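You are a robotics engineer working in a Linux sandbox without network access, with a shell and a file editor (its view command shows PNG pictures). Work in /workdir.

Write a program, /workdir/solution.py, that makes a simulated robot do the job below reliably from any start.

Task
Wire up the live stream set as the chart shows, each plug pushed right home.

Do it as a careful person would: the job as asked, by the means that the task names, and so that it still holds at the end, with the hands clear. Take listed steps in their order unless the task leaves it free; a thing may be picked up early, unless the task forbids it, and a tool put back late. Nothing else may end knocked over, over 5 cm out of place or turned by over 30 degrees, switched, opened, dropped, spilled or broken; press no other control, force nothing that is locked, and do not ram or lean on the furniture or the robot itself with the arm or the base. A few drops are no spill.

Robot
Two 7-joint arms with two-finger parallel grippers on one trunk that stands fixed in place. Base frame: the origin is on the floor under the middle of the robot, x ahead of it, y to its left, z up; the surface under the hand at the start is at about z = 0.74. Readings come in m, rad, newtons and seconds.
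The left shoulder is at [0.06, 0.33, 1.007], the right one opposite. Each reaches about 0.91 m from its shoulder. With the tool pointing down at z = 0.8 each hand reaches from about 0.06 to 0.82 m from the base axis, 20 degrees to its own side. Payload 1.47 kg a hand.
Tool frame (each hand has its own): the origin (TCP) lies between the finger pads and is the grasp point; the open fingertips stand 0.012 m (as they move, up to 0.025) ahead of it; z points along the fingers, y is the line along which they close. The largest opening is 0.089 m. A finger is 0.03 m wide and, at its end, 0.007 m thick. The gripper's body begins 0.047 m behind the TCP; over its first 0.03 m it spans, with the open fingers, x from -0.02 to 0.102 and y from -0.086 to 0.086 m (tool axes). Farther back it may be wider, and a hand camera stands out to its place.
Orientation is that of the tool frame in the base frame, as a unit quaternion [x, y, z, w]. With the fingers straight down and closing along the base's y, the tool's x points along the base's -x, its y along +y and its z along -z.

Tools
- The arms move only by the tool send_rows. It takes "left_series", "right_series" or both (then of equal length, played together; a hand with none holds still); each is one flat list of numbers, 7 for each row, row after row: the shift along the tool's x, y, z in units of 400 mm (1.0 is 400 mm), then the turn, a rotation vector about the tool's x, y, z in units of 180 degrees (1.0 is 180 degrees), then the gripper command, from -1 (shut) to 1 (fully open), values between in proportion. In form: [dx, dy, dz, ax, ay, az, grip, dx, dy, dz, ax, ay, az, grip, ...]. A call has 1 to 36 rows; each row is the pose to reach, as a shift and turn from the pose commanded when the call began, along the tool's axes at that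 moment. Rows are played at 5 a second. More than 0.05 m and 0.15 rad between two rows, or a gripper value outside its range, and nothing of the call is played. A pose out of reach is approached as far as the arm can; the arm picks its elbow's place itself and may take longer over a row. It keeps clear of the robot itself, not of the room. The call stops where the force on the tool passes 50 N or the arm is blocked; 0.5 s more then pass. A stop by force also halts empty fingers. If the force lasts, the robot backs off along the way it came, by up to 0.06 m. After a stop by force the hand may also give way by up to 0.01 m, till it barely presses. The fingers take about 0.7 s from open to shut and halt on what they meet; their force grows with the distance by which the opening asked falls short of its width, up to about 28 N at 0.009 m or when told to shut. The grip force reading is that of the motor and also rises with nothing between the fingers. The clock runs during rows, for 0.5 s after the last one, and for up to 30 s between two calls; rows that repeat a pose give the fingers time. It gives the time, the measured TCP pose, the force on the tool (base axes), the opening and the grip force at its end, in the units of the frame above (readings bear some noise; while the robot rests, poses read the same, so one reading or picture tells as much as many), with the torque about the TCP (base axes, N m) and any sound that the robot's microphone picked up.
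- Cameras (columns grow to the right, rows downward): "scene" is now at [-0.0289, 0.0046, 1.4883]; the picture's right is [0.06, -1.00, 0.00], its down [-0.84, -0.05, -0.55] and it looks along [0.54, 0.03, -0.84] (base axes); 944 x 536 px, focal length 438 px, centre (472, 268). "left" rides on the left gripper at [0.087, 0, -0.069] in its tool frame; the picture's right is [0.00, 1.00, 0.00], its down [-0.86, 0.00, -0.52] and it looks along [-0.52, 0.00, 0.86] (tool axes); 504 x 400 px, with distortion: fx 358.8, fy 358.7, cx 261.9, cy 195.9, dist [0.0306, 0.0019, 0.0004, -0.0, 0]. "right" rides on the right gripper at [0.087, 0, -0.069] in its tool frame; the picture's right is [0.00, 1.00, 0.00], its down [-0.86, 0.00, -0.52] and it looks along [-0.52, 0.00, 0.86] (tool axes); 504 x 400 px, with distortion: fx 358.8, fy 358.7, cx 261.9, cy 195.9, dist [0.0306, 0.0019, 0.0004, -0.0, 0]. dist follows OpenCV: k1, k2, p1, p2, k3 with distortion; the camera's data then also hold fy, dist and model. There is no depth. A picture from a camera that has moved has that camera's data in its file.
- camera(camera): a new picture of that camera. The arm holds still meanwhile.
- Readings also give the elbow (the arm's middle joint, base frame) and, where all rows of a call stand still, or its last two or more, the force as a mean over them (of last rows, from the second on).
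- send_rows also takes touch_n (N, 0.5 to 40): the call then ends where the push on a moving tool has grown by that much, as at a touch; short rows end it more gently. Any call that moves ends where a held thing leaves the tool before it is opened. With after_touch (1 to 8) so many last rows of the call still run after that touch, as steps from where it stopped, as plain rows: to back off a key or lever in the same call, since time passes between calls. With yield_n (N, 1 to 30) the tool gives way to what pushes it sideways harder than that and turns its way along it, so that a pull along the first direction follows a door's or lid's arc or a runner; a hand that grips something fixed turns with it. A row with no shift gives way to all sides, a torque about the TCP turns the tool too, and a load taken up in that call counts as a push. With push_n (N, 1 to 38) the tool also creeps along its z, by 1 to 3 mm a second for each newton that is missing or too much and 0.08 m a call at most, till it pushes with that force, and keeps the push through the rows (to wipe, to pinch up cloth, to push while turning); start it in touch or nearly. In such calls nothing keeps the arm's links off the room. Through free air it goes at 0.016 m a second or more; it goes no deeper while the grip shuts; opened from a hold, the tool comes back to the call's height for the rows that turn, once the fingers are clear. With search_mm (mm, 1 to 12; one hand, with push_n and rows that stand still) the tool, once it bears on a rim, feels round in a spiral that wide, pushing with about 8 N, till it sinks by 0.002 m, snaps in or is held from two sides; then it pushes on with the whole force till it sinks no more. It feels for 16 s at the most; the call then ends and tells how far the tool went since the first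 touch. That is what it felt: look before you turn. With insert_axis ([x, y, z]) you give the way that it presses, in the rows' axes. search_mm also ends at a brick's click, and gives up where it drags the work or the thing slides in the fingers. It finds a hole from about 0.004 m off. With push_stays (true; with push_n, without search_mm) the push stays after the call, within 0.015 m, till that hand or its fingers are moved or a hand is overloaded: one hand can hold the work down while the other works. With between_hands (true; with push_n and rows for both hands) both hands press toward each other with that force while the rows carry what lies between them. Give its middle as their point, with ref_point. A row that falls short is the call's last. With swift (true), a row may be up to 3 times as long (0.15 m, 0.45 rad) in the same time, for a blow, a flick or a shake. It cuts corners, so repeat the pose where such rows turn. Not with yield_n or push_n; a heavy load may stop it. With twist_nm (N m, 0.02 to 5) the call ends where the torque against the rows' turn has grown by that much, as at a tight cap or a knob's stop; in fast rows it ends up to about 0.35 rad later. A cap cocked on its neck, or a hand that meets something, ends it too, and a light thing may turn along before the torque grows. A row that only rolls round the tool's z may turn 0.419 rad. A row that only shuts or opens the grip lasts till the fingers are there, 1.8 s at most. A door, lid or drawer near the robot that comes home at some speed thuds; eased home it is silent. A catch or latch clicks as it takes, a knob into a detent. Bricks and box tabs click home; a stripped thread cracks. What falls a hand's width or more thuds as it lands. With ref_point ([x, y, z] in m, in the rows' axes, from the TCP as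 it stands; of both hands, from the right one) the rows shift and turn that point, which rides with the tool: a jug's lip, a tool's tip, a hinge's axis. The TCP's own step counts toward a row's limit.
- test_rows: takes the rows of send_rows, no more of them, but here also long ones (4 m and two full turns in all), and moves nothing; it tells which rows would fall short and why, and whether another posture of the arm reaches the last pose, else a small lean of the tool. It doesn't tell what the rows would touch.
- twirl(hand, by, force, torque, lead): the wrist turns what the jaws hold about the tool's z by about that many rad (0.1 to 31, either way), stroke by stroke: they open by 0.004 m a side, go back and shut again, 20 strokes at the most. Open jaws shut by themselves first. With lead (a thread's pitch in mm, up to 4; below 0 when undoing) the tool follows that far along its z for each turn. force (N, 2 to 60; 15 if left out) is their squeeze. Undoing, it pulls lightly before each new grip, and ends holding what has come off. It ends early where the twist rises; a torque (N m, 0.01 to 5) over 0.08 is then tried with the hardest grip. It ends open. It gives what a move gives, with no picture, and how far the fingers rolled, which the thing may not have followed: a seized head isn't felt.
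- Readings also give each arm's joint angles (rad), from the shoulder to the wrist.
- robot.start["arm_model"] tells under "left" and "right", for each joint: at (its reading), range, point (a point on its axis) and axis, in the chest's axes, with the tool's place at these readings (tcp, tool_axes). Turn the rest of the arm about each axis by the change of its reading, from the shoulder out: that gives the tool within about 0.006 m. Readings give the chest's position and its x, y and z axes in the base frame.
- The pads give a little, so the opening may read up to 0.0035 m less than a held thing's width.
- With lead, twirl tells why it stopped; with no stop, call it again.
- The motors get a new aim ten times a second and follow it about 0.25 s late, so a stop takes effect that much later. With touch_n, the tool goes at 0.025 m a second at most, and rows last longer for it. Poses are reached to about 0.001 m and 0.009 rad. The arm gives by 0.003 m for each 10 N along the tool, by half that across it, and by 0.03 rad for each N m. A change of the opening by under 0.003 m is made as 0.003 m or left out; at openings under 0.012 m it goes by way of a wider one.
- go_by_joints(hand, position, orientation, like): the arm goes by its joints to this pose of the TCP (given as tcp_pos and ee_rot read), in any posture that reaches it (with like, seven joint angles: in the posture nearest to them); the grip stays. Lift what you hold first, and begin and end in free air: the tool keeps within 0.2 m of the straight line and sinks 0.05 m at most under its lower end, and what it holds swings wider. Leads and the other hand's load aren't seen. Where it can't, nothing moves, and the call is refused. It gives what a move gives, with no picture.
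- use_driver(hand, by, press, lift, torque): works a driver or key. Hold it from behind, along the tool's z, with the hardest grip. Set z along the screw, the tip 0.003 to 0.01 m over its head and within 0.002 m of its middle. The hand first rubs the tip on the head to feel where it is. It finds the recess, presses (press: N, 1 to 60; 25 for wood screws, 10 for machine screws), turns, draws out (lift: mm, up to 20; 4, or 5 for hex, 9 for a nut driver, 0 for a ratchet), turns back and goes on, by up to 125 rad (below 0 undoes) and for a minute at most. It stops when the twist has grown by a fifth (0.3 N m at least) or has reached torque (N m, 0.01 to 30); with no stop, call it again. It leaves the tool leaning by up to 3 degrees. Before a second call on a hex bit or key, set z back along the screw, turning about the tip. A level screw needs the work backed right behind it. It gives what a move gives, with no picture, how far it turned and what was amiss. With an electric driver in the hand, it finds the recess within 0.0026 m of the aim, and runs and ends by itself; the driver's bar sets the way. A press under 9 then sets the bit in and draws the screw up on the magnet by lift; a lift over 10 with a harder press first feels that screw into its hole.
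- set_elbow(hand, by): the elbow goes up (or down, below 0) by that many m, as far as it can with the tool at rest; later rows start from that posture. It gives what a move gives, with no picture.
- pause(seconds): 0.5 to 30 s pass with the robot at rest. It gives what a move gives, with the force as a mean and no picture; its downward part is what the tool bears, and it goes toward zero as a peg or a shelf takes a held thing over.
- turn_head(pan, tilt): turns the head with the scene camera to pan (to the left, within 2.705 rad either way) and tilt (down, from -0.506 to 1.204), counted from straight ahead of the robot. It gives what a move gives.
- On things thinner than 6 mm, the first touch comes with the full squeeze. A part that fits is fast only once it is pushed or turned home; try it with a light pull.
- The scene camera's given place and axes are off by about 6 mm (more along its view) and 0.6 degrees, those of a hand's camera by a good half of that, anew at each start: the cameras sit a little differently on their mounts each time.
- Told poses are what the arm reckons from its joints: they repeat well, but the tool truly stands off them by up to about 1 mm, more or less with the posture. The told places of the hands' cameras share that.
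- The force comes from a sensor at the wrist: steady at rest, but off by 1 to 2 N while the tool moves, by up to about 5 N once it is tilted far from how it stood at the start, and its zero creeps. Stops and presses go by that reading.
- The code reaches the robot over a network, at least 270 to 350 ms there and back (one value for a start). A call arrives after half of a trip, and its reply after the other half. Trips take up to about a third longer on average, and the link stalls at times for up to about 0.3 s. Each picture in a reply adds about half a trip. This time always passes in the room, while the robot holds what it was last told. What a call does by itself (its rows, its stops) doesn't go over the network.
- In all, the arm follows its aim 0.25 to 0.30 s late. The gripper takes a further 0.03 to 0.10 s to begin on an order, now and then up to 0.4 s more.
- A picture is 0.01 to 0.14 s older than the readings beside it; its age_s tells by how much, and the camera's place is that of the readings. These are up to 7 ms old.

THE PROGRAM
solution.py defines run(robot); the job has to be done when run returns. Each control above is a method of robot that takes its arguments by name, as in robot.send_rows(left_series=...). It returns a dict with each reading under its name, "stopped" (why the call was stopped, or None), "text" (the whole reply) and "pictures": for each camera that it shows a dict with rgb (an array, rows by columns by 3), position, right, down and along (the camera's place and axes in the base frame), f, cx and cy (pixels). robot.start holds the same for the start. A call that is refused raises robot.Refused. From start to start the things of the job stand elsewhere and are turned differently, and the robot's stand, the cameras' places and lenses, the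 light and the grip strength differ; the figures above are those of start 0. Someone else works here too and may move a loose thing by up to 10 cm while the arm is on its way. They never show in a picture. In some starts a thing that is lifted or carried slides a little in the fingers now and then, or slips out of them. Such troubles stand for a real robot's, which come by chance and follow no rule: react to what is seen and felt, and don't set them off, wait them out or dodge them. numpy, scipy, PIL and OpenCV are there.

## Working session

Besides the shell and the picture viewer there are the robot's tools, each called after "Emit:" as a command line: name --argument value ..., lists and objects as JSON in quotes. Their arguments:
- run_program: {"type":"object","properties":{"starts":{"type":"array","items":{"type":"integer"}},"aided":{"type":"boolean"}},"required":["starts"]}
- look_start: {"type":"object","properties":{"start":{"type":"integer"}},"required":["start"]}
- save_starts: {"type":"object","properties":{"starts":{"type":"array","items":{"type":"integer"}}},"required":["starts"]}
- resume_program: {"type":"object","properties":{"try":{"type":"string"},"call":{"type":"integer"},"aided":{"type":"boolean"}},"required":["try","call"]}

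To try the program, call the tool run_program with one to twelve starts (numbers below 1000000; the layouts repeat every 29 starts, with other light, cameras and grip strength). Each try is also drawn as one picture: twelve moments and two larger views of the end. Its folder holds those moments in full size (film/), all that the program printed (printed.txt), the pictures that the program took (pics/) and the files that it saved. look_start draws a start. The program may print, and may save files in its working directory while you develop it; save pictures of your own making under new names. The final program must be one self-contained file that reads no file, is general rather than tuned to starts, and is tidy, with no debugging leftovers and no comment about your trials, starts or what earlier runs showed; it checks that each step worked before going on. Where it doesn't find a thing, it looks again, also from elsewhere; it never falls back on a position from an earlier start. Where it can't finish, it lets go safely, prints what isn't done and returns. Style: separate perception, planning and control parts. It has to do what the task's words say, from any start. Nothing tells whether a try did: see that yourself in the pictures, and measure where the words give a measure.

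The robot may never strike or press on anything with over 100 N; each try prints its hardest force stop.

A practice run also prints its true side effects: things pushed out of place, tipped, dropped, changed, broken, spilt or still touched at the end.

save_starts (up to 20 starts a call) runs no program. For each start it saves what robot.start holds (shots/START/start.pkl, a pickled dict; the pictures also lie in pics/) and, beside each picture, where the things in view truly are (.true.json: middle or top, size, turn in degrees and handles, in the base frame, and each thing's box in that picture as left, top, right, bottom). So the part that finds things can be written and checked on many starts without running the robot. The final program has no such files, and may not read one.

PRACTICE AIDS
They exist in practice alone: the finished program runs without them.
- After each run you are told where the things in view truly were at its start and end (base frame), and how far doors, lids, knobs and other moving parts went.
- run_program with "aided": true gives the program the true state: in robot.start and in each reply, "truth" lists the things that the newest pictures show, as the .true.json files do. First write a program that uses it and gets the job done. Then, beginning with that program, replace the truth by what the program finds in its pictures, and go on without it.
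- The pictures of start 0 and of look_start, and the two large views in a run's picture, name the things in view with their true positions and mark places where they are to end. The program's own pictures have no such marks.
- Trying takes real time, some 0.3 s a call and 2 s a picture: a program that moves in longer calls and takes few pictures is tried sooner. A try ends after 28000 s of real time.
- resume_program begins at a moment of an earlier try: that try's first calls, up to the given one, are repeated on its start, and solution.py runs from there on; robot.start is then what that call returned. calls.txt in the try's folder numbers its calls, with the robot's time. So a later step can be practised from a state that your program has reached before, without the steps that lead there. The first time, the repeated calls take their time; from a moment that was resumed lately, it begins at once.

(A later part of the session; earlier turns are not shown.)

```bash
cd /workdir; ls; wc -l src/*.py; ls runs | tail -20; cat dev/build.py; cat dev/hooks.py
```

```text
dev
pics
runs
shots
solution.py
src
src_run017
start0
v
  239 src/p0_models.py
  176 src/p1_camera.py
  283 src/p2_devices.py
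  216 src/p3_plugs.py
  328 src/p4_planning.py
  679 src/p5_control.py
 1921 total
010_start29
010_start87
011_start0
011_start58
012_start58
013_start0
013_start29
014_start58
015_start0
016_start0
017_start0
017_start1
017_start2
017_start3
017_start4
017_start5
017_start7
017_start8
018_start0
019_start0
import sys,glob,re
src=''.join(open(f).read() for f in sorted(glob.glob('/workdir/src/p*.py')))
if len(sys.argv)>1 and sys.argv[1]=='final':
    src=''.join(l for l in src.splitlines(True) if not re.match(r'\s*trace(_\w+)?\(',l))
else:
    src+=open('/workdir/dev/hooks.py').read()
compile(src,'solution.py','exec')
open('/workdir/solution.py','w').write(src); print(len(src.splitlines()),'lines')


# ---- dev hooks
import pickle as _pickle, time as _time
np.set_printoptions(suppress=True, linewidth=200)
_LOG = {'f': None, 'n': 0, 't': 0.0, 'truth': None}
def mm(v): return np.round(np.asarray(v, float) * 1000, 1).tolist()
def deg(v): return np.round(np.asarray(v, float) / DEG, 1).tolist()
def dev(d): return None if d is None else (mm(d.x), mm(d.y), deg(d.yaw))
def trace(*a):
    if _LOG['f'] is None: _LOG['f'] = open('log.txt', 'w')
    _LOG['f'].write(' '.join(str(x) for x in a) + '\n'); _LOG['f'].flush()
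def trace_reply(arm, goal, reply):
    _LOG['t'] = reply['time']
    extra = [(k, v) for k, v in reply.items() if not k.startswith(('left', 'right', 'chest', 'head', 'text', 'pict', 'time', 'truth', 'stops')) and v is not None]
    extra += [(k, v) for k, v in reply.items() if 'reach' in k]
    e = goal.change_to(arm.pose)
    trace('      .', arm.name[0], reply['time'], mm(arm.pose.pos), deg(hand_angles(arm.name, arm.pose)), 'err', mm(e[:3]), deg(np.linalg.norm(e[3:])), 'F', np.round(arm.force @ arm.pose.axes, 1).tolist(), 'w', mm(arm.opening), 'J', np.round(reply[arm.name + '_joint angles'], 1).tolist(), str(extra)[:230] if extra else '')
def trace_view(name, view, arm):
    _LOG['n'] += 1
    trace('      view', _LOG['n'], name)
    rgb = np.clip(view.rgb * 150, 0, 255).round().astype(np.uint8)
    _pickle.dump(dict(name=name, png=cv2.imencode('.png', rgb)[1], pos=view.pose.pos, axes=view.pose.axes, focal=view.focal, centre=view.centre, dist=view.distortion,
                      hand=arm and (arm.pose.pos, arm.pose.axes), opening=arm and arm.opening), open('view_%03d.pkl' % _LOG['n'], 'wb'))
def trace_grasp(link, arm, plug, grasp, place, cords):
    trace('  grasp', link, arm.name, 'firm' if grasp.firm else 'LOOSE' if grasp.free else 'BLOCKED', 'cost %.1f' % grasp.cost, 'open', mm(grasp.opening), 'angles', deg(hand_angles(arm.name, grasp.pose)), 'hold', mm(grasp.hold.pos), 'place', place and mm(place.pos))
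    _pickle.dump(dict(lead=plug.lead, kind=plug.kind.name, plug=(plug.pose.pos, plug.pose.axes), hand=(grasp.pose.pos, grasp.pose.axes), opening=grasp.opening, cords=np.vstack(list(cords.values()))), open('grasp_%03d.pkl' % _LOG['n'], 'wb'))
def trace_hold(link, helper, device, roll, pose, taken):
    hp = pose.to_outer(hand_points(0.0)); f = hp[hand_points(0.0)[:, 2] < 0]
    trace('  hold', link, helper.name, 'roll', round(roll, 2), 'spot', mm(device.frame.to_inner(f[f[:, 2].argmin()])[:2]), 'z', np.round(pose.axes[:, 2], 2), 'cam', np.round(-pose.axes[:, 0], 2), 'room', mm(KDTree(taken).query(hp)[0].min()))
```

```bash
cd /workdir; cat src/p0_models.py
```

```text
"""Wire up the live stream set as its chart shows, each plug pushed right home.

The file has four parts: models (what the things look like), perception
(pictures in, poses out), planning (geometry only) and control (robot moves).
Lengths are in metres and angles in radians unless a name says otherwise.
"""
from collections import Counter
from dataclasses import dataclass, replace
from functools import cached_property, lru_cache
from itertools import islice, permutations, product

import cv2
import numpy as np
from PIL import Image, ImageDraw, ImageFont
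from scipy.ndimage import map_coordinates
from scipy.optimize import least_squares
from scipy.spatial import KDTree
from scipy.spatial.transform import Rotation

# =============================================================================
# Models
# =============================================================================

MM = 1e-3
DEG = np.pi / 180
UP = np.array([0.0, 0.0, 1.0])
TABLE_Z = 0.74
HANDS = ("left", "right")
SIDE = {"left": 1.0, "right": -1.0}
SHOULDER = {hand: np.array([0.06, 0.33 * side, 1.007]) for hand, side in SIDE.items()}

MAX_OPENING = 0.089
FINGER_LENGTH = 0.025        # from the TCP to the tips of nearly shut fingers
FINGER_WIDTH = 0.030
FINGER_THICKNESS = 0.007
FINGER_END = {0.089: 9.63 * MM, 0.040: 21.51 * MM, 0.015: 22.5 * MM}   # as seen, along tool z, by opening
# A finger and its linkage as boxes, in mm: across its width, out from its pad, back from its end.
FINGER_BOXES = (((-16, 16), (0, 7.5), (0, 40)), ((-8, 8), (0, 14.5), (11, 50)),
                ((-8, 9), (4, 23), (46, 60)), ((-8, 8), (6, 34), (60, 80)))


@dataclass(frozen=True)
class PlugKind:
    """A plug's shape. Its frame sits at the shoulder, x along the pin, z up."""
    name: str
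    length: float
    width: float
    height: float
    rounding: float
    pin_length: float
    pin_width: float
    pin_height: float

    @property
    def is_round(self):
        return self.width == self.height


JACK = PlugKind("jack", *np.array([35.0, 15.0, 15.0, 0.2, 30.0, 6.35, 6.35]) * MM)
MINI_JACK = PlugKind("mini jack", *np.array([27.3, 12.0, 12.0, 0.2, 14.0, 3.5, 3.5]) * MM)
BARREL = PlugKind("barrel", *np.array([29.0, 13.0, 13.0, 0.2, 9.5, 5.5, 5.5]) * MM)
USB_A = PlugKind("USB-A", *np.array([31.6, 18.0, 10.2, 2.4, 8.0, 12.0, 4.5]) * MM)
USB_C = PlugKind("USB-C", *np.array([27.4, 14.0, 9.6, 2.3, 6.0, 8.3, 2.5]) * MM)
SLEEVE_LENGTH = 11 * MM      # strain relief behind a plug's body
SLEEVE_RADII = (4.1 * MM, 2.9 * MM)
CORD_WIDTH, CORD_LENGTH = 4 * MM, 0.38
LEAD_COLOURS = {"purple": (0.71, 0.50, 1.0), "red": (1.0, 0.34, 0.31), "green": (0.45, 1.0, 0.63),
                "blue": (0.30, 0.54, 1.0), "yellow": (1.0, 0.84, 0.22)}


@dataclass(frozen=True)
class Socket:
    label: str
    kind: PlugKind
    offset: float            # to the right of the front's middle
    label_size: tuple        # width and height of its lettering, in mm


@dataclass(frozen=True)
class DeviceKind:
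    name: str
    width: float
    depth: float
    fittings: tuple          # what stands on its base: from and to how far behind the front, width, height
    name_width_mm: float
    colour: tuple            # of the front, relative to the table top
    sockets: tuple

    def socket(self, label):
        return next(s for s in self.sockets if s.label == label)


DEVICES = {d.name: d for d in (
    DeviceKind("microphone", 0.100, 0.11, ((0.04, 0.11, 0.06, 0.25),), 72.6, (0.98, 0.77, 0.76), (
        Socket("OUT", JACK, 0.0, (26.7, 8.9)),)),
    DeviceKind("mixer", 0.185, 0.12, ((0.019, 0.044, 0.154, 0.07), (0.064, 0.082, 0.14, 0.082)),
               33.6, (0.25, 0.25, 0.26), (
        Socket("MIC", JACK, -66 * MM, (22.3, 9.1)),
        Socket("EAR", MINI_JACK, -22 * MM, (26.0, 9.1)),
        Socket("POWER", USB_C, 22 * MM, (33.1, 6.7)),
        Socket("LIVE", MINI_JACK, 66 * MM, (27.5, 9.1)))),
    DeviceKind("charger", 0.145, 0.12, (), 53.4, (0.71, 0.72, 0.75), (
        Socket("SOUND", USB_A, -46 * MM, (34.6, 7.0)),
        Socket("PHONE", USB_A, 0.0, (33.8, 7.0)),
        Socket("LAMP", BARREL, 46 * MM, (33.7, 8.5)))),
    DeviceKind("phone dock", 0.110, 0.12, ((0.06, 0.12, 0.08, 0.21),), 72.3, (0.86, 0.84, 0.83), (
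        Socket("AUDIO", MINI_JACK, -24 * MM, (34.7, 7.7)),
        Socket("POWER", USB_C, 24 * MM, (33.1, 6.7)))),
    DeviceKind("ring light", 0.110, 0.13, ((0.04, 0.13, 0.20, 0.38),), 61.1, (0.48, 0.71, 0.70), (
        Socket("POWER", BARREL, 0.0, (33.1, 6.7)),)),
)}
FRONT_BOTTOM, FRONT_TOP = 5.2 * MM, 65 * MM      # heights above the table
NAME_HEIGHT, SOCKET_HEIGHT, LABEL_HEIGHT = 12.6 * MM, 34 * MM, 53.8 * MM
PLATE_SIZE = (22.4 * MM, 17 * MM)
HOLE_MARGIN = 0.6 * MM


@dataclass(frozen=True)
class Link:
    """One end of a lead, and the socket that it belongs in."""
    lead: str
    device: str
    label: str

    @property
    def kind(self):
        return DEVICES[self.device].socket(self.label).kind

    def __str__(self):
        return f"{self.lead} lead to {self.device} {self.label}"


# The chart. Short spans and inner ends come first, so that the wiring stays out of the hands' way.
CHART = (Link("purple", "mixer", "MIC"), Link("purple", "microphone", "OUT"),
         Link("red", "charger", "SOUND"), Link("red", "mixer", "POWER"),
         Link("blue", "charger", "PHONE"), Link("blue", "phone dock", "POWER"),
         Link("yellow", "charger", "LAMP"), Link("yellow", "ring light", "POWER"),
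         Link("green", "mixer", "LIVE"), Link("green", "phone dock", "AUDIO"))


def unit(vector):
    return vector / np.linalg.norm(vector, axis=-1, keepdims=True)


def wrap(angle):
    return (angle + np.pi) % (2 * np.pi) - np.pi


def heading(yaw):
    return np.array([np.cos(yaw), np.sin(yaw), 0.0])


def turn(yaw=0.0, pitch=0.0, roll=0.0):
    """Rotation matrix; a positive pitch dips the x axis."""
    return Rotation.from_euler("ZYX", [yaw, pitch, roll]).as_matrix()


def box_corners(*ranges):
    return np.stack(np.meshgrid(*ranges), axis=-1).reshape(-1, 3)


def box_points(ranges, counts):
    """A grid of points that fills a box, with so many along each axis."""
    return box_corners(*(np.linspace(*ends, count) for ends, count in zip(ranges, counts)))


@dataclass(frozen=True, eq=False)
class Pose:
    """A frame: its origin and its axes (the columns)."""
    pos: np.ndarray
    axes: np.ndarray

    def __matmul__(self, other):
        return Pose(self.to_outer(other.pos), self.axes @ other.axes)

    def inverse(self):
        return Pose(-self.pos @ self.axes, self.axes.T)

    def to_outer(self, points):
        return self.pos + np.asarray(points) @ self.axes.T

    def to_inner(self, points):
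        return (np.asarray(points) - self.pos) @ self.axes

    def shifted(self, step):
        return Pose(self.pos + step, self.axes)

    def ahead(self, distance, left=0.0, up=0.0):
        return Pose(self.to_outer([distance, left, up]), self.axes)

    def nudged(self, change):
        """Shifted and turned by six numbers along its own axes."""
        return self @ Pose(np.asarray(change[:3], float), Rotation.from_rotvec(change[3:]).as_matrix())

    def rolled(self, angle):
        return self.nudged([0.0, 0.0, 0.0, angle, 0.0, 0.0])

    def change_to(self, other):
        """The six numbers that nudge this pose onto the other."""
        return np.r_[self.to_inner(other.pos), Rotation.from_matrix(self.axes.T @ other.axes).as_rotvec()]

    @property
    def yaw(self):
        return float(np.arctan2(self.axes[1, 0], self.axes[0, 0]))


@dataclass(frozen=True, eq=False)
class Device:
    """A device on the table: the middle of its front and the way into it."""
    kind: DeviceKind
    x: float
    y: float
    yaw: float

    def front_point(self, right, height):
        right, height = np.broadcast_arrays(right, height)
        return (np.array([self.x, self.y, TABLE_Z]) + right[..., None] * heading(self.yaw - np.pi / 2)
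                + height[..., None] * UP)

    def seat(self, label):
        """The pose of a plug that is right home in this socket."""
        return Pose(self.front_point(self.kind.socket(label).offset, SOCKET_HEIGHT), turn(self.yaw))

    @cached_property
    def frame(self):
        return Pose(self.front_point(0.0, 0.0), turn(self.yaw))

    @cached_property
    def boxes(self):
        """The base and then its fittings, each as its lowest and highest corner in the device's frame."""
        parts = ((0.0, self.kind.depth, self.kind.width, FRONT_TOP), *self.kind.fittings)
        return np.array([[(near, -width / 2, 0.0), (far, width / 2, height)] for near, far, width, height in parts])

    def distance(self, points):
        """How far the nearest of some points is from the device."""
        local = self.frame.to_inner(points)
        return min(np.linalg.norm(local - np.clip(local, low, high), axis=-1).min() for low, high in self.boxes)
```

```bash
cd /workdir; cat src/p4_planning.py
```

```text
# =============================================================================
# Planning
#
# A hand's pose has its origin at the TCP, x where a held plug points and z up the wrist.
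# =============================================================================

TRAVEL_Z = TABLE_Z + 0.082 + FINGER_LENGTH       # the finger ends then pass over the devices' bases
CAMERA_IN_HAND = np.array([-0.087, 0.0, 0.069])
PLUG_LOOKS = ((-0.125, 0.0, 0.19), (-0.055, 0.045, 0.18), (-0.055, -0.045, 0.18))    # of the camera, from a plug
LEANS = (0.0, 8 * DEG, 15 * DEG)                 # leaning the fingers forward lengthens the reach
SKEWS = np.array([0, 10, -10, 20, -20, 30, -30]) * DEG      # of the fingers, against a plug
FIRM_SETBACKS = (5 * MM, 8 * MM, 11 * MM)        # of the fingers' front edges, behind a plug's shoulder
LOOSE_SETBACKS = tuple(np.array([0, -6, -12, -18, 17, 23, 29]) * MM)
HAND_MARGIN = 6 * MM                             # the least room between the two hands
AIM_OFFSETS = np.array([(0, 0), (0, 1.5), (0, -1.5), (1.5, 0), (-1.5, 0), (0, 3), (1.8, 1.8), (-1.8, 1.8),
                        (1.8, -1.8), (-1.8, -1.8)]) * MM


def hand_for(place):
    return "left" if place[1] > 0 else "right"


def level_hand(place, yaw=0.0):
    return Pose(np.array(place, float), turn(yaw))


def parking_pose(hand):
    return level_hand([0.30, 0.50 * SIDE[hand], 0.98], 65 * DEG * SIDE[hand])


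def raised(pose):
    return pose.shifted(UP * max(TRAVEL_Z - pose.pos[2], 0.0))


@lru_cache(maxsize=None)
def hand_points(opening):
    """Points on the outside of a hand: its fingers, its body, its camera and its wrist."""
    fingers = [box_points(box, (4, 2, 3)) * MM * [-1, side, 1] + [0, side * opening / 2, -FINGER_LENGTH]
               for box in FINGER_BOXES for side in (1, -1)]
    half_width = max(0.042 + opening / 2, 0.052)
    body = box_points(((-0.02, 0.02), (-half_width, half_width), (0.047, 0.12)), (3, 9, 6))
    camera = box_points(((-0.11, -0.07), (-0.016, 0.016), (0.055, 0.1)), (4, 3, 4))
    strut = np.linspace((-0.1, 0.0, 0.11), (-0.045, 0.0, 0.135), 5)
    wrist = [np.interp(height, (0.08, 0.16), (0.035, 0.047)) * heading(yaw) + height * UP
             for yaw in np.arange(18) * 20 * DEG for height in np.linspace(0.08, 0.3, 12)]
    return np.vstack([*fingers, body, camera, strut, wrist])


def clearance(pose, opening, devices):
    points = pose.to_outer(hand_points(round(opening, 3)))
    return min((device.distance(points) for device in devices), default=np.inf)


def kept_clear(pose, devices):
    """A pose, drawn back toward the robot as far as it takes to keep the open hand off the devices."""
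    while clearance(pose, MAX_OPENING, devices) < 8 * MM:
        pose = pose.shifted([-5 * MM, 0.0, 0.0])
    return pose


def hand_angles(hand, pose):
    """Yaw, pitch and roll, with the yaw in the range that this wrist can turn through."""
    angles = Rotation.from_matrix(pose.axes).as_euler("ZYX")
    middle = 80 * DEG * SIDE[hand]
    return np.r_[middle + wrap(angles[0] - middle), angles[1:]]


def interpolate(hand, poses, step, turn_step=0.12):
    """The poses after the first, with as many between them as the steps call for."""
    path = []
    for start, end in zip(poses, poses[1:]):
        first, shift = hand_angles(hand, start), end.pos - start.pos
        swing = hand_angles(hand, end) - first
        count = int(max(np.linalg.norm(shift) / step, np.linalg.norm(swing) / turn_step)) + 1
        path += [Pose(start.pos + share * shift, turn(*(first + share * swing)))
                 for share in np.arange(1, count + 1) / count]
    return path


def route(hand, start, goal, devices):
    """Waypoints: up, across in front of the devices, and down."""
    across = interpolate(hand, [raised(start), raised(goal)], 0.038, 0.115)[:-1]
    return [raised(start), *(kept_clear(pose, devices) for pose in across), raised(goal), goal]


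def plug_look_pose(place, offset, devices):
    camera = np.r_[place[:2], TABLE_Z] + offset
    return kept_clear(level_hand(camera - CAMERA_IN_HAND), devices)


def front_look_pose(place, yaw, distance, devices):
    """Where an open hand sees a front from, a distance before a place on it."""
    return kept_clear(raised(level_hand(place, yaw).ahead(-distance)), devices)


def pair_up(links, plugs, devices):
    """Give each of a lead's loose plugs one of its empty sockets, so that the cord needn't cross itself."""
    count = min(len(links), len(plugs))

    def travel(order):
        return sum(np.sum((devices[link.device].seat(link.label).pos - plug.middle) ** 2)
                   for link, plug in zip(order, plugs))
    return list(zip(min(permutations(links, count), key=travel), plugs))


def cord_course(first, second):
    """About where the cord comes to lie between two plugs: a curve that leaves both straight back."""
    share = np.linspace(0, 1, 40)[:, None]
    for pull in np.arange(0.02, 0.3, 0.01):
        a, b, c, d = first.tail, first.tail - pull * first.pose.axes[:, 0], second.tail - pull * second.pose.axes[:, 0], second.tail
        course = (1 - share) ** 3 * a + 3 * share * (1 - share) * ((1 - share) * b + share * c) + share ** 3 * d
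        if np.linalg.norm(np.diff(course, axis=0), axis=1).sum() > CORD_LENGTH:
            break
    return course


def burying(first, second, loose):
    """About how many loose plugs of other leads the cord between two plugs would come to cover."""
    course = cord_course(first, second)
    distances = [np.linalg.norm((course - plug.middle)[:, :2], axis=1).min() for plug in loose if plug.lead != first.lead]
    return float(np.exp(-(np.array(distances) / 0.028) ** 2).sum())


@dataclass(frozen=True, eq=False)
class Grasp:
    pose: Pose               # of the hand
    opening: float           # with which the fingers go down
    hold: Pose               # the plug in the hand's frame, once the fingers have squared it up
    cost: float
    free: bool               # no other cord is in the fingers' way
    firm: bool               # fit to push the plug home with

    def hand_at(self, plug_pose):
        return plug_pose @ self.hold.inverse()


def finger_room(cords, width, needed):
    """The best gap for one finger beside a thing: (cost, gap, whether no cord is in its way).

    The cords are points seen from the middle of the fingers' ends, with y toward this finger.
    """
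    along, out, height = abs(cords[:, 0]), cords[:, 1] - width / 2, cords[:, 2]

    def in_the_way(gap):
        at_end = (along < FINGER_WIDTH / 2 + 1.5 * MM) & (out < gap + FINGER_THICKNESS + 1.5 * MM) & (height > -1.5 * MM)
        at_joint = (along < 9 * MM) & (out < gap + 16 * MM) & (height > 10 * MM)
        return int(np.sum((at_end | at_joint) & (out > -width / 2)))
    options = [(in_the_way(needed + spare * MM), needed + spare * MM, cost)
               for spare, cost in ((5, 0.0), (3.5, 0.3), (2.5, 0.8), (1.7, 1.5))]
    return min((cost + 0.5 * blocked, gap, blocked < 5) for blocked, gap, cost in options)


def pinch(ends, width, skew, cords, lead):
    """How the fingers fit about a piece of a lead: (the hand's pose, its opening, a cost, whether they are free)."""
    own = ends.to_inner(cords[lead])
    local = np.vstack([own[abs(own[:, 1]) > width / 2 + 3 * MM],
                       *(ends.to_inner(points) for other, points in cords.items() if other != lead)])
    needed = FINGER_WIDTH / 2 * np.tan(abs(skew)) + width / 2 * (1 / np.cos(skew) - 1)
    (left_cost, left, left_free), (right_cost, right, right_free) = (
        finger_room(local * [1, side, 1], width, needed) for side in (1, -1))
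    pose = ends.ahead(0.0, (left - right) / 2, FINGER_LENGTH)
    return pose, width + left + right, left_cost + right_cost, left_free and right_free


def body_grasps(plug, cords, lean):
    """All ways to take a plug by its body."""
    pitch = -np.arcsin(plug.pose.axes[2, 0])
    for skew, setback, lift in product(SKEWS, FIRM_SETBACKS + LOOSE_SETBACKS, (1.5 * MM, 4.8 * MM)):
        behind = setback + FINGER_WIDTH / 2
        spot = plug.pose.to_outer([-behind, 0.0, 0.0])
        height = max(TABLE_Z + lift + np.sin(lean) * FINGER_WIDTH / 2, plug.middle[2] - 6.5 * MM)
        ends = Pose(np.r_[spot[:2], height], turn(plug.pose.yaw + skew, -lean))
        pose, opening, cost, free = pinch(ends, plug.kind.width, skew, cords, plug.lead)
        hold = ends.ahead(0.0, 0.0, FINGER_LENGTH).inverse() @ Pose(spot, turn(ends.yaw, pitch)).ahead(behind)
        cost += abs(skew) / (8 * DEG) + abs(setback - FIRM_SETBACKS[0]) / (4 * MM) + lift / (1.5 * MM)
        firm = free and setback in FIRM_SETBACKS and abs(pitch) < 12 * DEG
        yield Grasp(pose, opening, hold, cost, free, firm)


def cord_grasps(plug, cords):
    """All ways to take a plug by its cord."""
    for piece in follow_cord(plug, cords[plug.lead])[1:]:
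        pose, opening, cost, free = pinch(piece.ahead(0.0, 0.0, 0.5 * MM), CORD_WIDTH + 3 * MM, 0.0, cords, plug.lead)
        cost += np.linalg.norm(piece.pos - plug.middle) / (6 * MM)
        yield Grasp(pose, opening, pose.inverse() @ plug.pose, cost, free, False)


def shortlist(grasps, devices):
    """The best of some grasps for each turn of the wrist, as far as they keep off the devices; best first."""
    chosen = []
    for grasp in sorted(grasps, key=lambda grasp: (not grasp.free, grasp.cost)):
        if (all(abs(wrap(grasp.pose.yaw - other.pose.yaw)) > 8 * DEG for other in chosen)
                and clearance(grasp.pose, grasp.opening, devices) > 3 * MM):
            chosen.append(grasp)
    return chosen


def firm_grasps(plug, cords, devices, lean):
    return shortlist((grasp for grasp in body_grasps(plug, cords, lean) if grasp.firm), devices)


def loose_grasps(plug, cords, devices):
    """Ways to take a plug that will do to move it, with the hand either way round."""
    grasps = [*body_grasps(plug, cords, 0.0), *cord_grasps(plug, cords)]
    about = Pose(np.zeros(3), turn(np.pi))
    grasps += [replace(grasp, pose=grasp.pose @ about, hold=about @ grasp.hold, cost=grasp.cost + 4) for grasp in grasps]
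    return shortlist((replace(grasp, firm=False) for grasp in grasps), devices)


def socket_grasp(kind, plug_pose, lean):
    """The way to take a plug that sticks in its socket."""
    ends = plug_pose.ahead(-FIRM_SETBACKS[0] - FINGER_WIDTH / 2, 0.0, -5 * MM).pos
    pose = Pose(ends, turn(plug_pose.yaw, -lean)).ahead(0.0, 0.0, FINGER_LENGTH)
    return Grasp(pose, kind.width + 0.012, pose.inverse() @ plug_pose, 0.0, True, True)


def resting_places(view, plug, grasp, seat, devices):
    """Poses for a held plug on a free part of the table, pointing at its socket; best first."""
    hand = grasp.hold.inverse().pos
    room = np.vstack([table_grid(middle, reach, 2 * MM, 0.0)
                      for middle, reach in (((-0.015, 0.0), (0.033, 0.028)), (hand, (0.02, 0.028)))])
    others, places = view.any_lead(but=plug.lead), []
    for ahead, left in product(np.arange(0.04, 0.23, 0.02), np.arange(-0.10, 0.101, 0.02)):
        spot = seat.ahead(-plug.kind.pin_length - ahead, left).pos
        pose = Pose(np.r_[spot[:2], TABLE_Z + plug.kind.height / 2], seat.axes)
        points = pose.to_outer(room)
        if min(device.distance(points) for device in devices) > 0.015:
            taken = np.mean([view.sample(others, points + height * UP) > 0.25 for height in (0.0, 0.02)])
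            places.append((np.hypot(ahead - 0.07, left) + 5 * taken, pose))
    return [pose for _, pose in sorted(places, key=lambda place: place[0])]


def within_reach(hand, pose):
    """A rough test, from where the wrist's last joint would be."""
    x, y, z = pose.to_inner(SHOULDER[hand]) - 0.247 * UP
    return np.hypot(np.hypot(x, y) - 0.076, z) < 0.635


def pressing_poses(hand, device, label):
    """Ways to set the shut fingers on a device's top, leaning in from the hand's own side: (cost, pose).

    The nearer they are to the line on which the plug is pushed, the less the device can swing round.
    """
    kind, fingers = device.kind, hand_points(0.0)[hand_points(0.0)[:, 2] < -0.02]
    edge = kind.width / 2 - 8 * MM
    spots = box_points(((8 * MM, kind.depth - 0.02), (-edge, edge), (FRONT_TOP, FRONT_TOP)), (5, 7, 1))
    for bearing, lean, spin in product((90, 110, 130), (25, 40, 55, 70), range(0, 151, 30)):
        tilt = Rotation.from_rotvec(lean * DEG * heading((bearing * SIDE[hand] + 90) * DEG))
        axes = tilt.as_matrix() @ turn(spin * DEG * SIDE[hand])
        ends = fingers @ axes.T
        lowest = ends[ends[:, 2] < ends[:, 2].min() + 2 * MM].mean(axis=0)
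        for spot in spots:
            off_line = abs(spot[1] + kind.socket(label).offset)
            cost = off_line / 0.04 + abs(spot[0] - kind.depth / 2) / 0.06 + lean / 60 + spin / 180
            yield cost, Pose(device.frame.to_outer(spot) - lowest, axes)


def approach(hand, pose):
    """The way from the parking place to a pose on a device: the start, a place before it, and one just over it."""
    hover = pose.shifted(0.02 * UP)
    return [parking_pose(hand), hover.shifted([-0.10, 0.07 * SIDE[hand], 0.04]), hover]


def steadying_poses(hand, device, label, devices, other_hand):
    """Poses in which a hand can hold a device down, clear of the points of the other hand; best first."""
    neighbours, other_hand = [other for other in devices if other is not device], KDTree(other_hand)

    def room(pose):
        return other_hand.query(pose.to_outer(hand_points(0.0)), distance_upper_bound=0.05)[0].min()

    def fits(pose):
        points = pose.to_outer(hand_points(0.0))
        return (points[:, 2].min() > TABLE_Z + 0.055 and points[:, 0].max() < device.x + device.kind.depth
                and device.distance(points + 6 * MM * UP) > 4.5 * MM and clearance(pose, 0.0, neighbours) > 0.012)
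    options = [(cost + max(0.03 - room(pose), 0.0) / (6 * MM), pose)
               for cost, pose in pressing_poses(hand, device, label) if within_reach(hand, pose) and fits(pose)]
    offered = []
    for _, pose in sorted(options, key=lambda option: option[0]):
        if room(pose) > HAND_MARGIN and not any(pose.axes is axes for axes in offered):
            path = interpolate(hand, approach(hand, pose), 0.02)
            if all(room(step) > HAND_MARGIN and clearance(step, 0.0, devices) > 8 * MM for step in path):
                offered.append(pose.axes)
                yield pose


def arm_give(hand, place):
    """How far an arm gives for each newton, as a matrix: most in the direction in which it swings sideways."""
    reach = place - SHOULDER[hand]
    axes = turn(np.arctan2(reach[1], reach[0]))
    return axes @ np.diag([0.42, 0.85, 0.3]) @ axes.T * MM


@dataclass(frozen=True)
class Effort:
    """How a plug is pushed."""
    forces: tuple            # the next one is used after each stroke that gains little
    rocking: float           # as a share of the full swing
    creep: float             # how far the device may give way


GENTLE = Effort((9.0, 11.0), 1.0, 2 * MM)
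STEADIED = Effort((14.0, 18.0, 22.0, 26.0, 26.0), 0.5, 5 * MM)
UNSTEADIED = Effort((9.0, 11.0, 11.0, 13.0), 1.0, 12 * MM)


def stroke(kind, start, load, advance, swings, rocking):
    """Poses of a plug that is pushed on while it is rocked, which eases it in before its device slides away.

    The push builds up at once by the load (a shift), and goes on evenly by the advance.
    """
    swing = rocking * np.array([0.195, 0.0, 0.0] if kind.is_round else [0.0, 0.06, 0.0])
    pivot, rows = 3.5 * MM, 8 * swings
    return [start.shifted(load * min(row / 3, 1.0)).ahead(pivot + advance * row / rows)
            .nudged(np.r_[0.0, 0.0, 0.0, swing * np.sin(row * np.pi / 4)]).ahead(-pivot)
            for row in range(1, rows + 1)]


def rocked_poses(kind, plug_pose, rocking=1.0):
    """The farthest poses that pushing a plug home calls for."""
    return stroke(kind, plug_pose.ahead(8 * MM), 0.0, 0.0, 1, rocking)[1::4]


def has_entered(kind, gap):
    return gap < kind.pin_length - 1.5 * MM


def stays_in(kind, gap):
    return gap < kind.pin_length - 4.5 * MM
```

```bash
cd /workdir; sed -n 1,340p src/p5_control.py
```

```text
# =============================================================================
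# Control
# =============================================================================

TOOL_IN_HAND = Pose(np.zeros(3), np.diag([-1.0, 1.0, -1.0]))
ROW_UNITS = np.array([0.4] * 3 + [np.pi] * 3)
MAX_ROWS = 36
REST_POSTURE = (-0.1, -0.7, -0.4, 2.55, -0.3, 1.3, -2.2)     # joint angles at the parking place
STEADYING_FORCE = 28.0
HOME_GAP = 0.7 * MM          # a plug that is seen nearer than this is home
LOOSENED_GAP = 2.2 * MM      # one that was felt to be home counts as home up to this
MAX_SETBACKS = 10            # for one plug


class Setback(Exception):
    """A step didn't work out, and the plug has to be taken up anew."""


class Arm:
    """One arm with its gripper and camera."""

    def __init__(self, robot, name):
        self.robot, self.name = robot, name
        self.snapped = False         # whether a plug was heard to snap home
        self.read(robot.start)
        self.aim, self.asked_opening, self.free_force = self.pose, MAX_OPENING, self.force
        self.camera_fix = Pose(np.zeros(3), np.eye(3))
        self.white = None

    @property
    def load(self):
        """The force with which the hand pushes."""
        return self.free_force - self.force

    def listen(self, reply):
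        self.snapped |= "snap" in str(reply.get("heard"))

    def read(self, reply):
        axes = Rotation.from_quat(reply[self.name + "_ee_rot"]).as_matrix()
        self.pose = Pose(np.array(reply[self.name + "_tcp_pos"]), axes) @ TOOL_IN_HAND
        self.force = np.array(reply[self.name + "_contact_force"])
        self.opening = reply[self.name + "_width"]
        self.joints = np.array(reply[self.name + "_joint angles"])
        self.listen(reply)

    def series(self, poses):
        start, grip = self.aim @ TOOL_IN_HAND, 2 * self.asked_opening / MAX_OPENING - 1
        rows = [np.r_[start.change_to(pose @ TOOL_IN_HAND) / ROW_UNITS, grip] for pose in poses]
        return {self.name + "_series": np.concatenate(rows).tolist()}

    def can_reach(self, poses):
        path = interpolate(self.name, [self.aim, *poses], 0.5, 1.5)
        verdict = self.robot.test_rows(**self.series(path))
        trace("      test", self.name, mm(poses[-1].pos), deg(hand_angles(self.name, poses[-1])), verdict["text"][:200])
        return "every row is in reach" in verdict

    def play(self, poses, **options):
        """Send poses as rows. Returns why the arm was stopped, or None."""
        while poses:
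            within = [np.linalg.norm(self.aim.change_to(pose)[3:]) < 2.6 for pose in poses[:MAX_ROWS]]
            count = (within + [False]).index(False)
            reply = self.robot.send_rows(**self.series(poses[:count]), **options)
            self.read(reply)
            trace_reply(self, poses[count - 1], reply)
            if reply["stopped"]:
                self.aim = self.pose
                return reply["stopped"]
            fell_short = "out of reach" in reply["text"]
            self.aim, poses = self.pose if fell_short else poses[count - 1], poses[count:]
        return None

    def move(self, *waypoints, step=0.04, opening=None, settle=1):
        """Go through waypoints in free air. The next move is reckoned from where this one really ends."""
        if opening is not None:
            self.asked_opening = opening
        path = interpolate(self.name, [self.aim, *waypoints], step)
        stopped = self.play(path + path[-1:] * settle)
        if stopped:
            raise Setback(f"the {self.name} hand was stopped: {stopped}")
        self.aim, self.free_force = self.pose, self.force

    def mend_posture(self):
        """At the parking place: unwind the shoulder, if it has come round to where its joints end."""
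        if abs(self.joints - REST_POSTURE)[[0, 2]].max() > 1.0:
            tool = self.aim @ TOOL_IN_HAND
            self.read(self.robot.go_by_joints(hand=self.name, position=tool.pos.tolist(), like=list(REST_POSTURE),
                                              orientation=Rotation.from_matrix(tool.axes).as_quat().tolist()))
            self.aim = self.pose
            trace("      mended", self.name, mm(self.pose.pos), self.joints)

    def feel_through(self, *waypoints, force, step=4 * MM):
        """Go slowly through waypoints, until the hand meets that force. Tells whether it did."""
        return self.play(interpolate(self.name, [self.aim, *waypoints], step), touch_n=force) is not None

    def grip(self, opening):
        self.asked_opening = opening
        self.play([self.aim] * 3)

    def shift_for(self, force):
        """The change of aim that makes the hand push with this force on what it touches."""
        return arm_give(self.name, self.pose.pos) @ (force - self.load)

    def press(self, force):
        """Build up a force on what the hand touches. Tells whether that bears it."""
        start = self.pose.pos
        for _ in range(10):
            shift = self.shift_for(force)
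            shift *= min(6 * MM / np.linalg.norm(shift), 1.0)
            if self.play(interpolate(self.name, [self.aim, self.aim.shifted(shift)], 2 * MM)):
                return False
            if np.linalg.norm(self.pose.pos - start) > 8 * MM:
                return False
            if np.linalg.norm(force - self.load) < 3:
                break
        return True

    def relax(self):
        """Stop pushing."""
        if np.linalg.norm(self.load) > 3:
            self.play(interpolate(self.name, [self.aim, self.pose], 3 * MM))

    def picture(self):
        reply = self.robot.camera(camera=self.name)
        self.listen(reply)
        return reply["pictures"][self.name]

    def look(self):
        picture = self.picture()
        view = View(picture, told_camera_pose(picture) @ self.camera_fix, self.white)
        view.hide_fingers(self.pose @ TOOL_IN_HAND, self.opening)
        trace_view(self.name, view, self)
        return view

    def calibrate(self):
        """Find how the camera sits on the hand, by looking at the fingers against the table."""
        for x, y in ((0.40, 0.30), (0.43, 0.20), (0.39, 0.38)):
            shots = []
            for opening in (MAX_OPENING, 0.04):
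                self.move(level_hand([x, y * SIDE[self.name], 0.83]), opening=opening, settle=4)
                shots.append((self.picture(), self.opening))
            self.white = table_white(shots[0][0])
            told = (self.pose @ TOOL_IN_HAND).inverse() @ told_camera_pose(shots[-1][0])
            mount = calibrate_mount(shots, told)
            trace("calibrate", self.name, mount and mm(mount.pos - told.pos), self.white)
            if mount is not None:
                self.camera_fix = told.inverse() @ mount
                return


class Job:
    """The wiring job, with what is known of the set so far."""

    def __init__(self, robot):
        self.robot = robot
        self.arms = {name: Arm(robot, name) for name in HANDS}
        self.devices = {}
        self.gaps = {}               # for each plug that is in its socket, how far it is from home
        self.felt_home = set()       # the links whose plugs have snapped in, or have stood the hardest push
        self.setbacks = Counter()
        self.doubts = []             # plugs at which something went wrong
        self.scene_fix = np.zeros(6)
        self.scene = None

    @property
    def obstacles(self):
        return list(self.devices.values())

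    def seat(self, link):
        return self.devices[link.device].seat(link.label)

    def seated(self, link):
        return Plug(link.lead, link.kind, self.seat(link))

    def empty_links(self, lead):
        return [link for link in CHART if link.lead == lead and link not in self.gaps]

    def unfinished(self):
        return [link for link in CHART if link not in self.felt_home and self.gaps.get(link, np.inf) >= HOME_GAP]

    def other(self, arm):
        return next(other for other in self.arms.values() if other is not arm)

    # ---- Getting about

    def park(self, arm):
        goal = parking_pose(arm.name)
        if np.linalg.norm(arm.pose.pos - goal.pos) > 0.02:
            arm.move(*route(arm.name, arm.aim, goal, self.obstacles), opening=MAX_OPENING, settle=0)
            arm.mend_posture()

    def travel(self, arm, goal, *beyond, **options):
        self.park(self.other(arm))
        arm.move(*route(arm.name, arm.aim, goal, self.obstacles), *beyond, **options)

    def let_go(self, arm):
        arm.relax()
        arm.grip(min(max(arm.opening + 0.012, 0.02), MAX_OPENING))
        arm.move(raised(arm.aim), step=0.02, settle=0)

    def withdraw(self, arm):
        """Leave the wiring slowly, and shed a cord that is felt to hang on the fingers."""
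        start = arm.aim
        for twist in (0.0, 0.7, 1.4):
            turned = kept_clear(Pose(start.pos, turn(start.yaw + twist * SIDE[arm.name])), self.obstacles)
            arm.move(turned, opening=MAX_OPENING, settle=4)
            if not arm.feel_through(turned.shifted([min(0.36 - turned.pos[0], 0.0), 0.0, 0.15]), force=4, step=0.02):
                return
            arm.move(turned, opening=0.04)

    # ---- Looking round

    def look_from(self, arm, pose):
        self.travel(arm, pose, opening=MAX_OPENING)
        return arm.look()

    def look_at_scene(self):
        for arm in self.arms.values():
            self.park(arm)
        picture = self.robot.camera(camera="scene")["pictures"]["scene"]
        self.scene = View(picture, told_camera_pose(picture).nudged(self.scene_fix), table_white(picture))
        trace_view("scene", self.scene, None)

    def overviews(self):
        """Views of the table: first the head's of all of it, then the hands' piece by piece."""
        yield self.scene
        for y in (0.40, 0.14, -0.14, -0.40):
            yield self.look_from(self.arms[hand_for((0.0, y))], level_hand([0.40, y, 0.97]))

    def measure(self, rough):
        """Take a near look at a device. Tells whether it was found."""
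        middle = rough.front_point(0.0, 0.0)
        for distance, left in ((0.06, 0.0), (0.08, 0.04), (0.08, -0.04)):
            pose = front_look_pose(middle, rough.yaw / 2, distance, self.obstacles).ahead(0.0, left, 0.01)
            device = measure_device(self.look_from(self.arms[hand_for(middle)], pose), rough, 0.04)
            trace("device", rough.kind.name, dev(rough), dev(device))
            if device is not None:
                self.devices[device.kind.name] = device
                return True
        return False

    def survey(self, names):
        """Find these devices, wherever they stand now."""
        missing = set(names)
        for view in self.overviews():
            rough = {name: device for name, device in find_devices(view).items() if name in missing}
            self.devices.update(rough)
            missing -= {name for name, device in rough.items() if self.measure(device)}
            if view is self.scene and len(rough) == len(DEVICES) and not missing:
                self.scene_fix += scene_correction(view, rough, self.devices)
                trace("scene fix", mm(self.scene_fix[:3]), deg(self.scene_fix[3:]))
            if not missing:
                return
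        raise Setback("not found: " + ", ".join(sorted(missing)))

    def look_round(self):
        """Take a new picture of the whole table, and find again any device that has been moved."""
        before = self.scene
        self.look_at_scene()
        moved = [name for name, device in self.devices.items() if has_moved(before, self.scene, device)]
        if moved:
            self.survey(moved)

    # ---- Choosing a plug

    def loose_plugs(self, view, lead):
        """The plugs of a lead that a view shows outside the sockets, by the link that each is to make."""
        links = self.empty_links(lead)
        matches = find_plugs(view, lead, {link.kind for link in links}, (0.50, 0.0), (0.26, 0.66), 2 * MM)
        matches.sort(key=lambda match: 0.1 * self.doubt(match[1]) - match[0])
        trace("  loose", lead, [(round(score, 2), plug.kind.name, mm(plug.middle[:2]), deg(plug.pose.yaw)) for score, plug in matches[:len(links) + 1]])
        return pair_up(links, [plug for score, plug in matches if score > 0.55], self.devices)

    def doubt(self, plug):
        return sum(other.lead == plug.lead and np.linalg.norm(other.middle - plug.middle) < 0.02
                   for other in self.doubts)

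    def reluctance(self, link, loose, view):
        """Why not to take a plug next: it has given trouble, it is hemmed in, or its cord would bury others."""
        mate = next(other for other in CHART if other.lead == link.lead and other != link)
        buried = burying(self.seated(link), loose.get(mate, self.seated(mate)), loose.values())
        out_of_turn = 0.0 if mate in self.gaps else 0.5 if CHART.index(link) < CHART.index(mate) else 1.2
        hemmed_in = min(crowding(view, loose[link]) / 0.04, 1.0)
        trace("  rank", link, "buried %.2f" % buried, "hemmed %.2f" % hemmed_in)
        return 3 * (self.setbacks[link] // 2) + 4 * hemmed_in + 2 * buried + out_of_turn + 0.02 * CHART.index(link)

    def choose_plug(self, links):
        """The loose plug to go on with, and its link."""
        self.look_round()
        for view in self.overviews():
            for device in self.obstacles:
                view.hide_device(device, 4 * MM)
            for link, gap in self.gaps.items():
                view.hide(self.seated(link).at(self.seat(link).ahead(-gap)).corners(4 * MM))
            loose = {link: plug for lead in sorted({link.lead for link in links})
                     for link, plug in self.loose_plugs(view, lead) if link in links}
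            if loose:
                link = min(loose, key=lambda link: self.reluctance(link, loose, view))
                return link, loose[link]
        raise Setback("no loose plug is in sight")

    # ---- Picking it up

    def look_about(self, arm, place, offsets):
        return [self.look_from(arm, plug_look_pose(place, offset, self.obstacles)) for offset in offsets]

    def examine(self, arm, rough):
        """Look at a plug from three sides. Returns it, and the views."""
        kinds = {link.kind for link in self.empty_links(rough.lead)}
        views = self.look_about(arm, rough.middle, PLUG_LOOKS[:1])
        near = [plug for _, plug in find_plugs(views[0], rough.lead, kinds, rough.middle, (0.02, 0.02), 1 * MM)
                if np.linalg.norm(plug.middle - rough.middle) < 0.03]
        if not near:
            raise Setback("the plug isn't where it was seen")
        views += self.look_about(arm, near[0].middle, PLUG_LOOKS[1:])
        plug = measure_plug(views, near[0], kinds)
        if plug is None:
            raise Setback("the views of the plug don't agree")
        trace("  examined", plug.kind.name, mm(plug.middle), deg(plug.pose.yaw), "rough off", mm(rough.middle - plug.middle))
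        return plug, views

    def arms_for(self, link):
        """Both arms, the better for this socket first. A flat plug's hand has to leave the other room on the device."""
        outward = 0.0 if link.kind.is_round else -2 * DEVICES[link.device].socket(link.label).offset
        first = self.arms[hand_for(self.seat(link).ahead(0.0, outward).pos)]
        return first, self.other(first)

    def plan_firm_grasp(self, link, plug, cords):
        """An arm and a grasp with which a plug can be taken and pushed home, or None."""
        seat = self.seat(link)
        for lean in LEANS:
            for grasp, arm in product(firm_grasps(plug, cords, self.obstacles, lean), self.arms_for(link)):
                if arm.can_reach([raised(grasp.pose), grasp.pose, raised(grasp.hand_at(seat)),
                                  *map(grasp.hand_at, rocked_poses(link.kind, seat))]):
                    return arm, grasp
        return None

    def plan_laying_out(self, link, plug, cords):
        """An arm, a grasp and a place with which a plug can be moved to where it is easier to take, or None."""
        for grasp in loose_grasps(plug, cords, self.obstacles):
            places = resting_places(self.scene, plug, grasp, self.seat(link), self.obstacles)
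```

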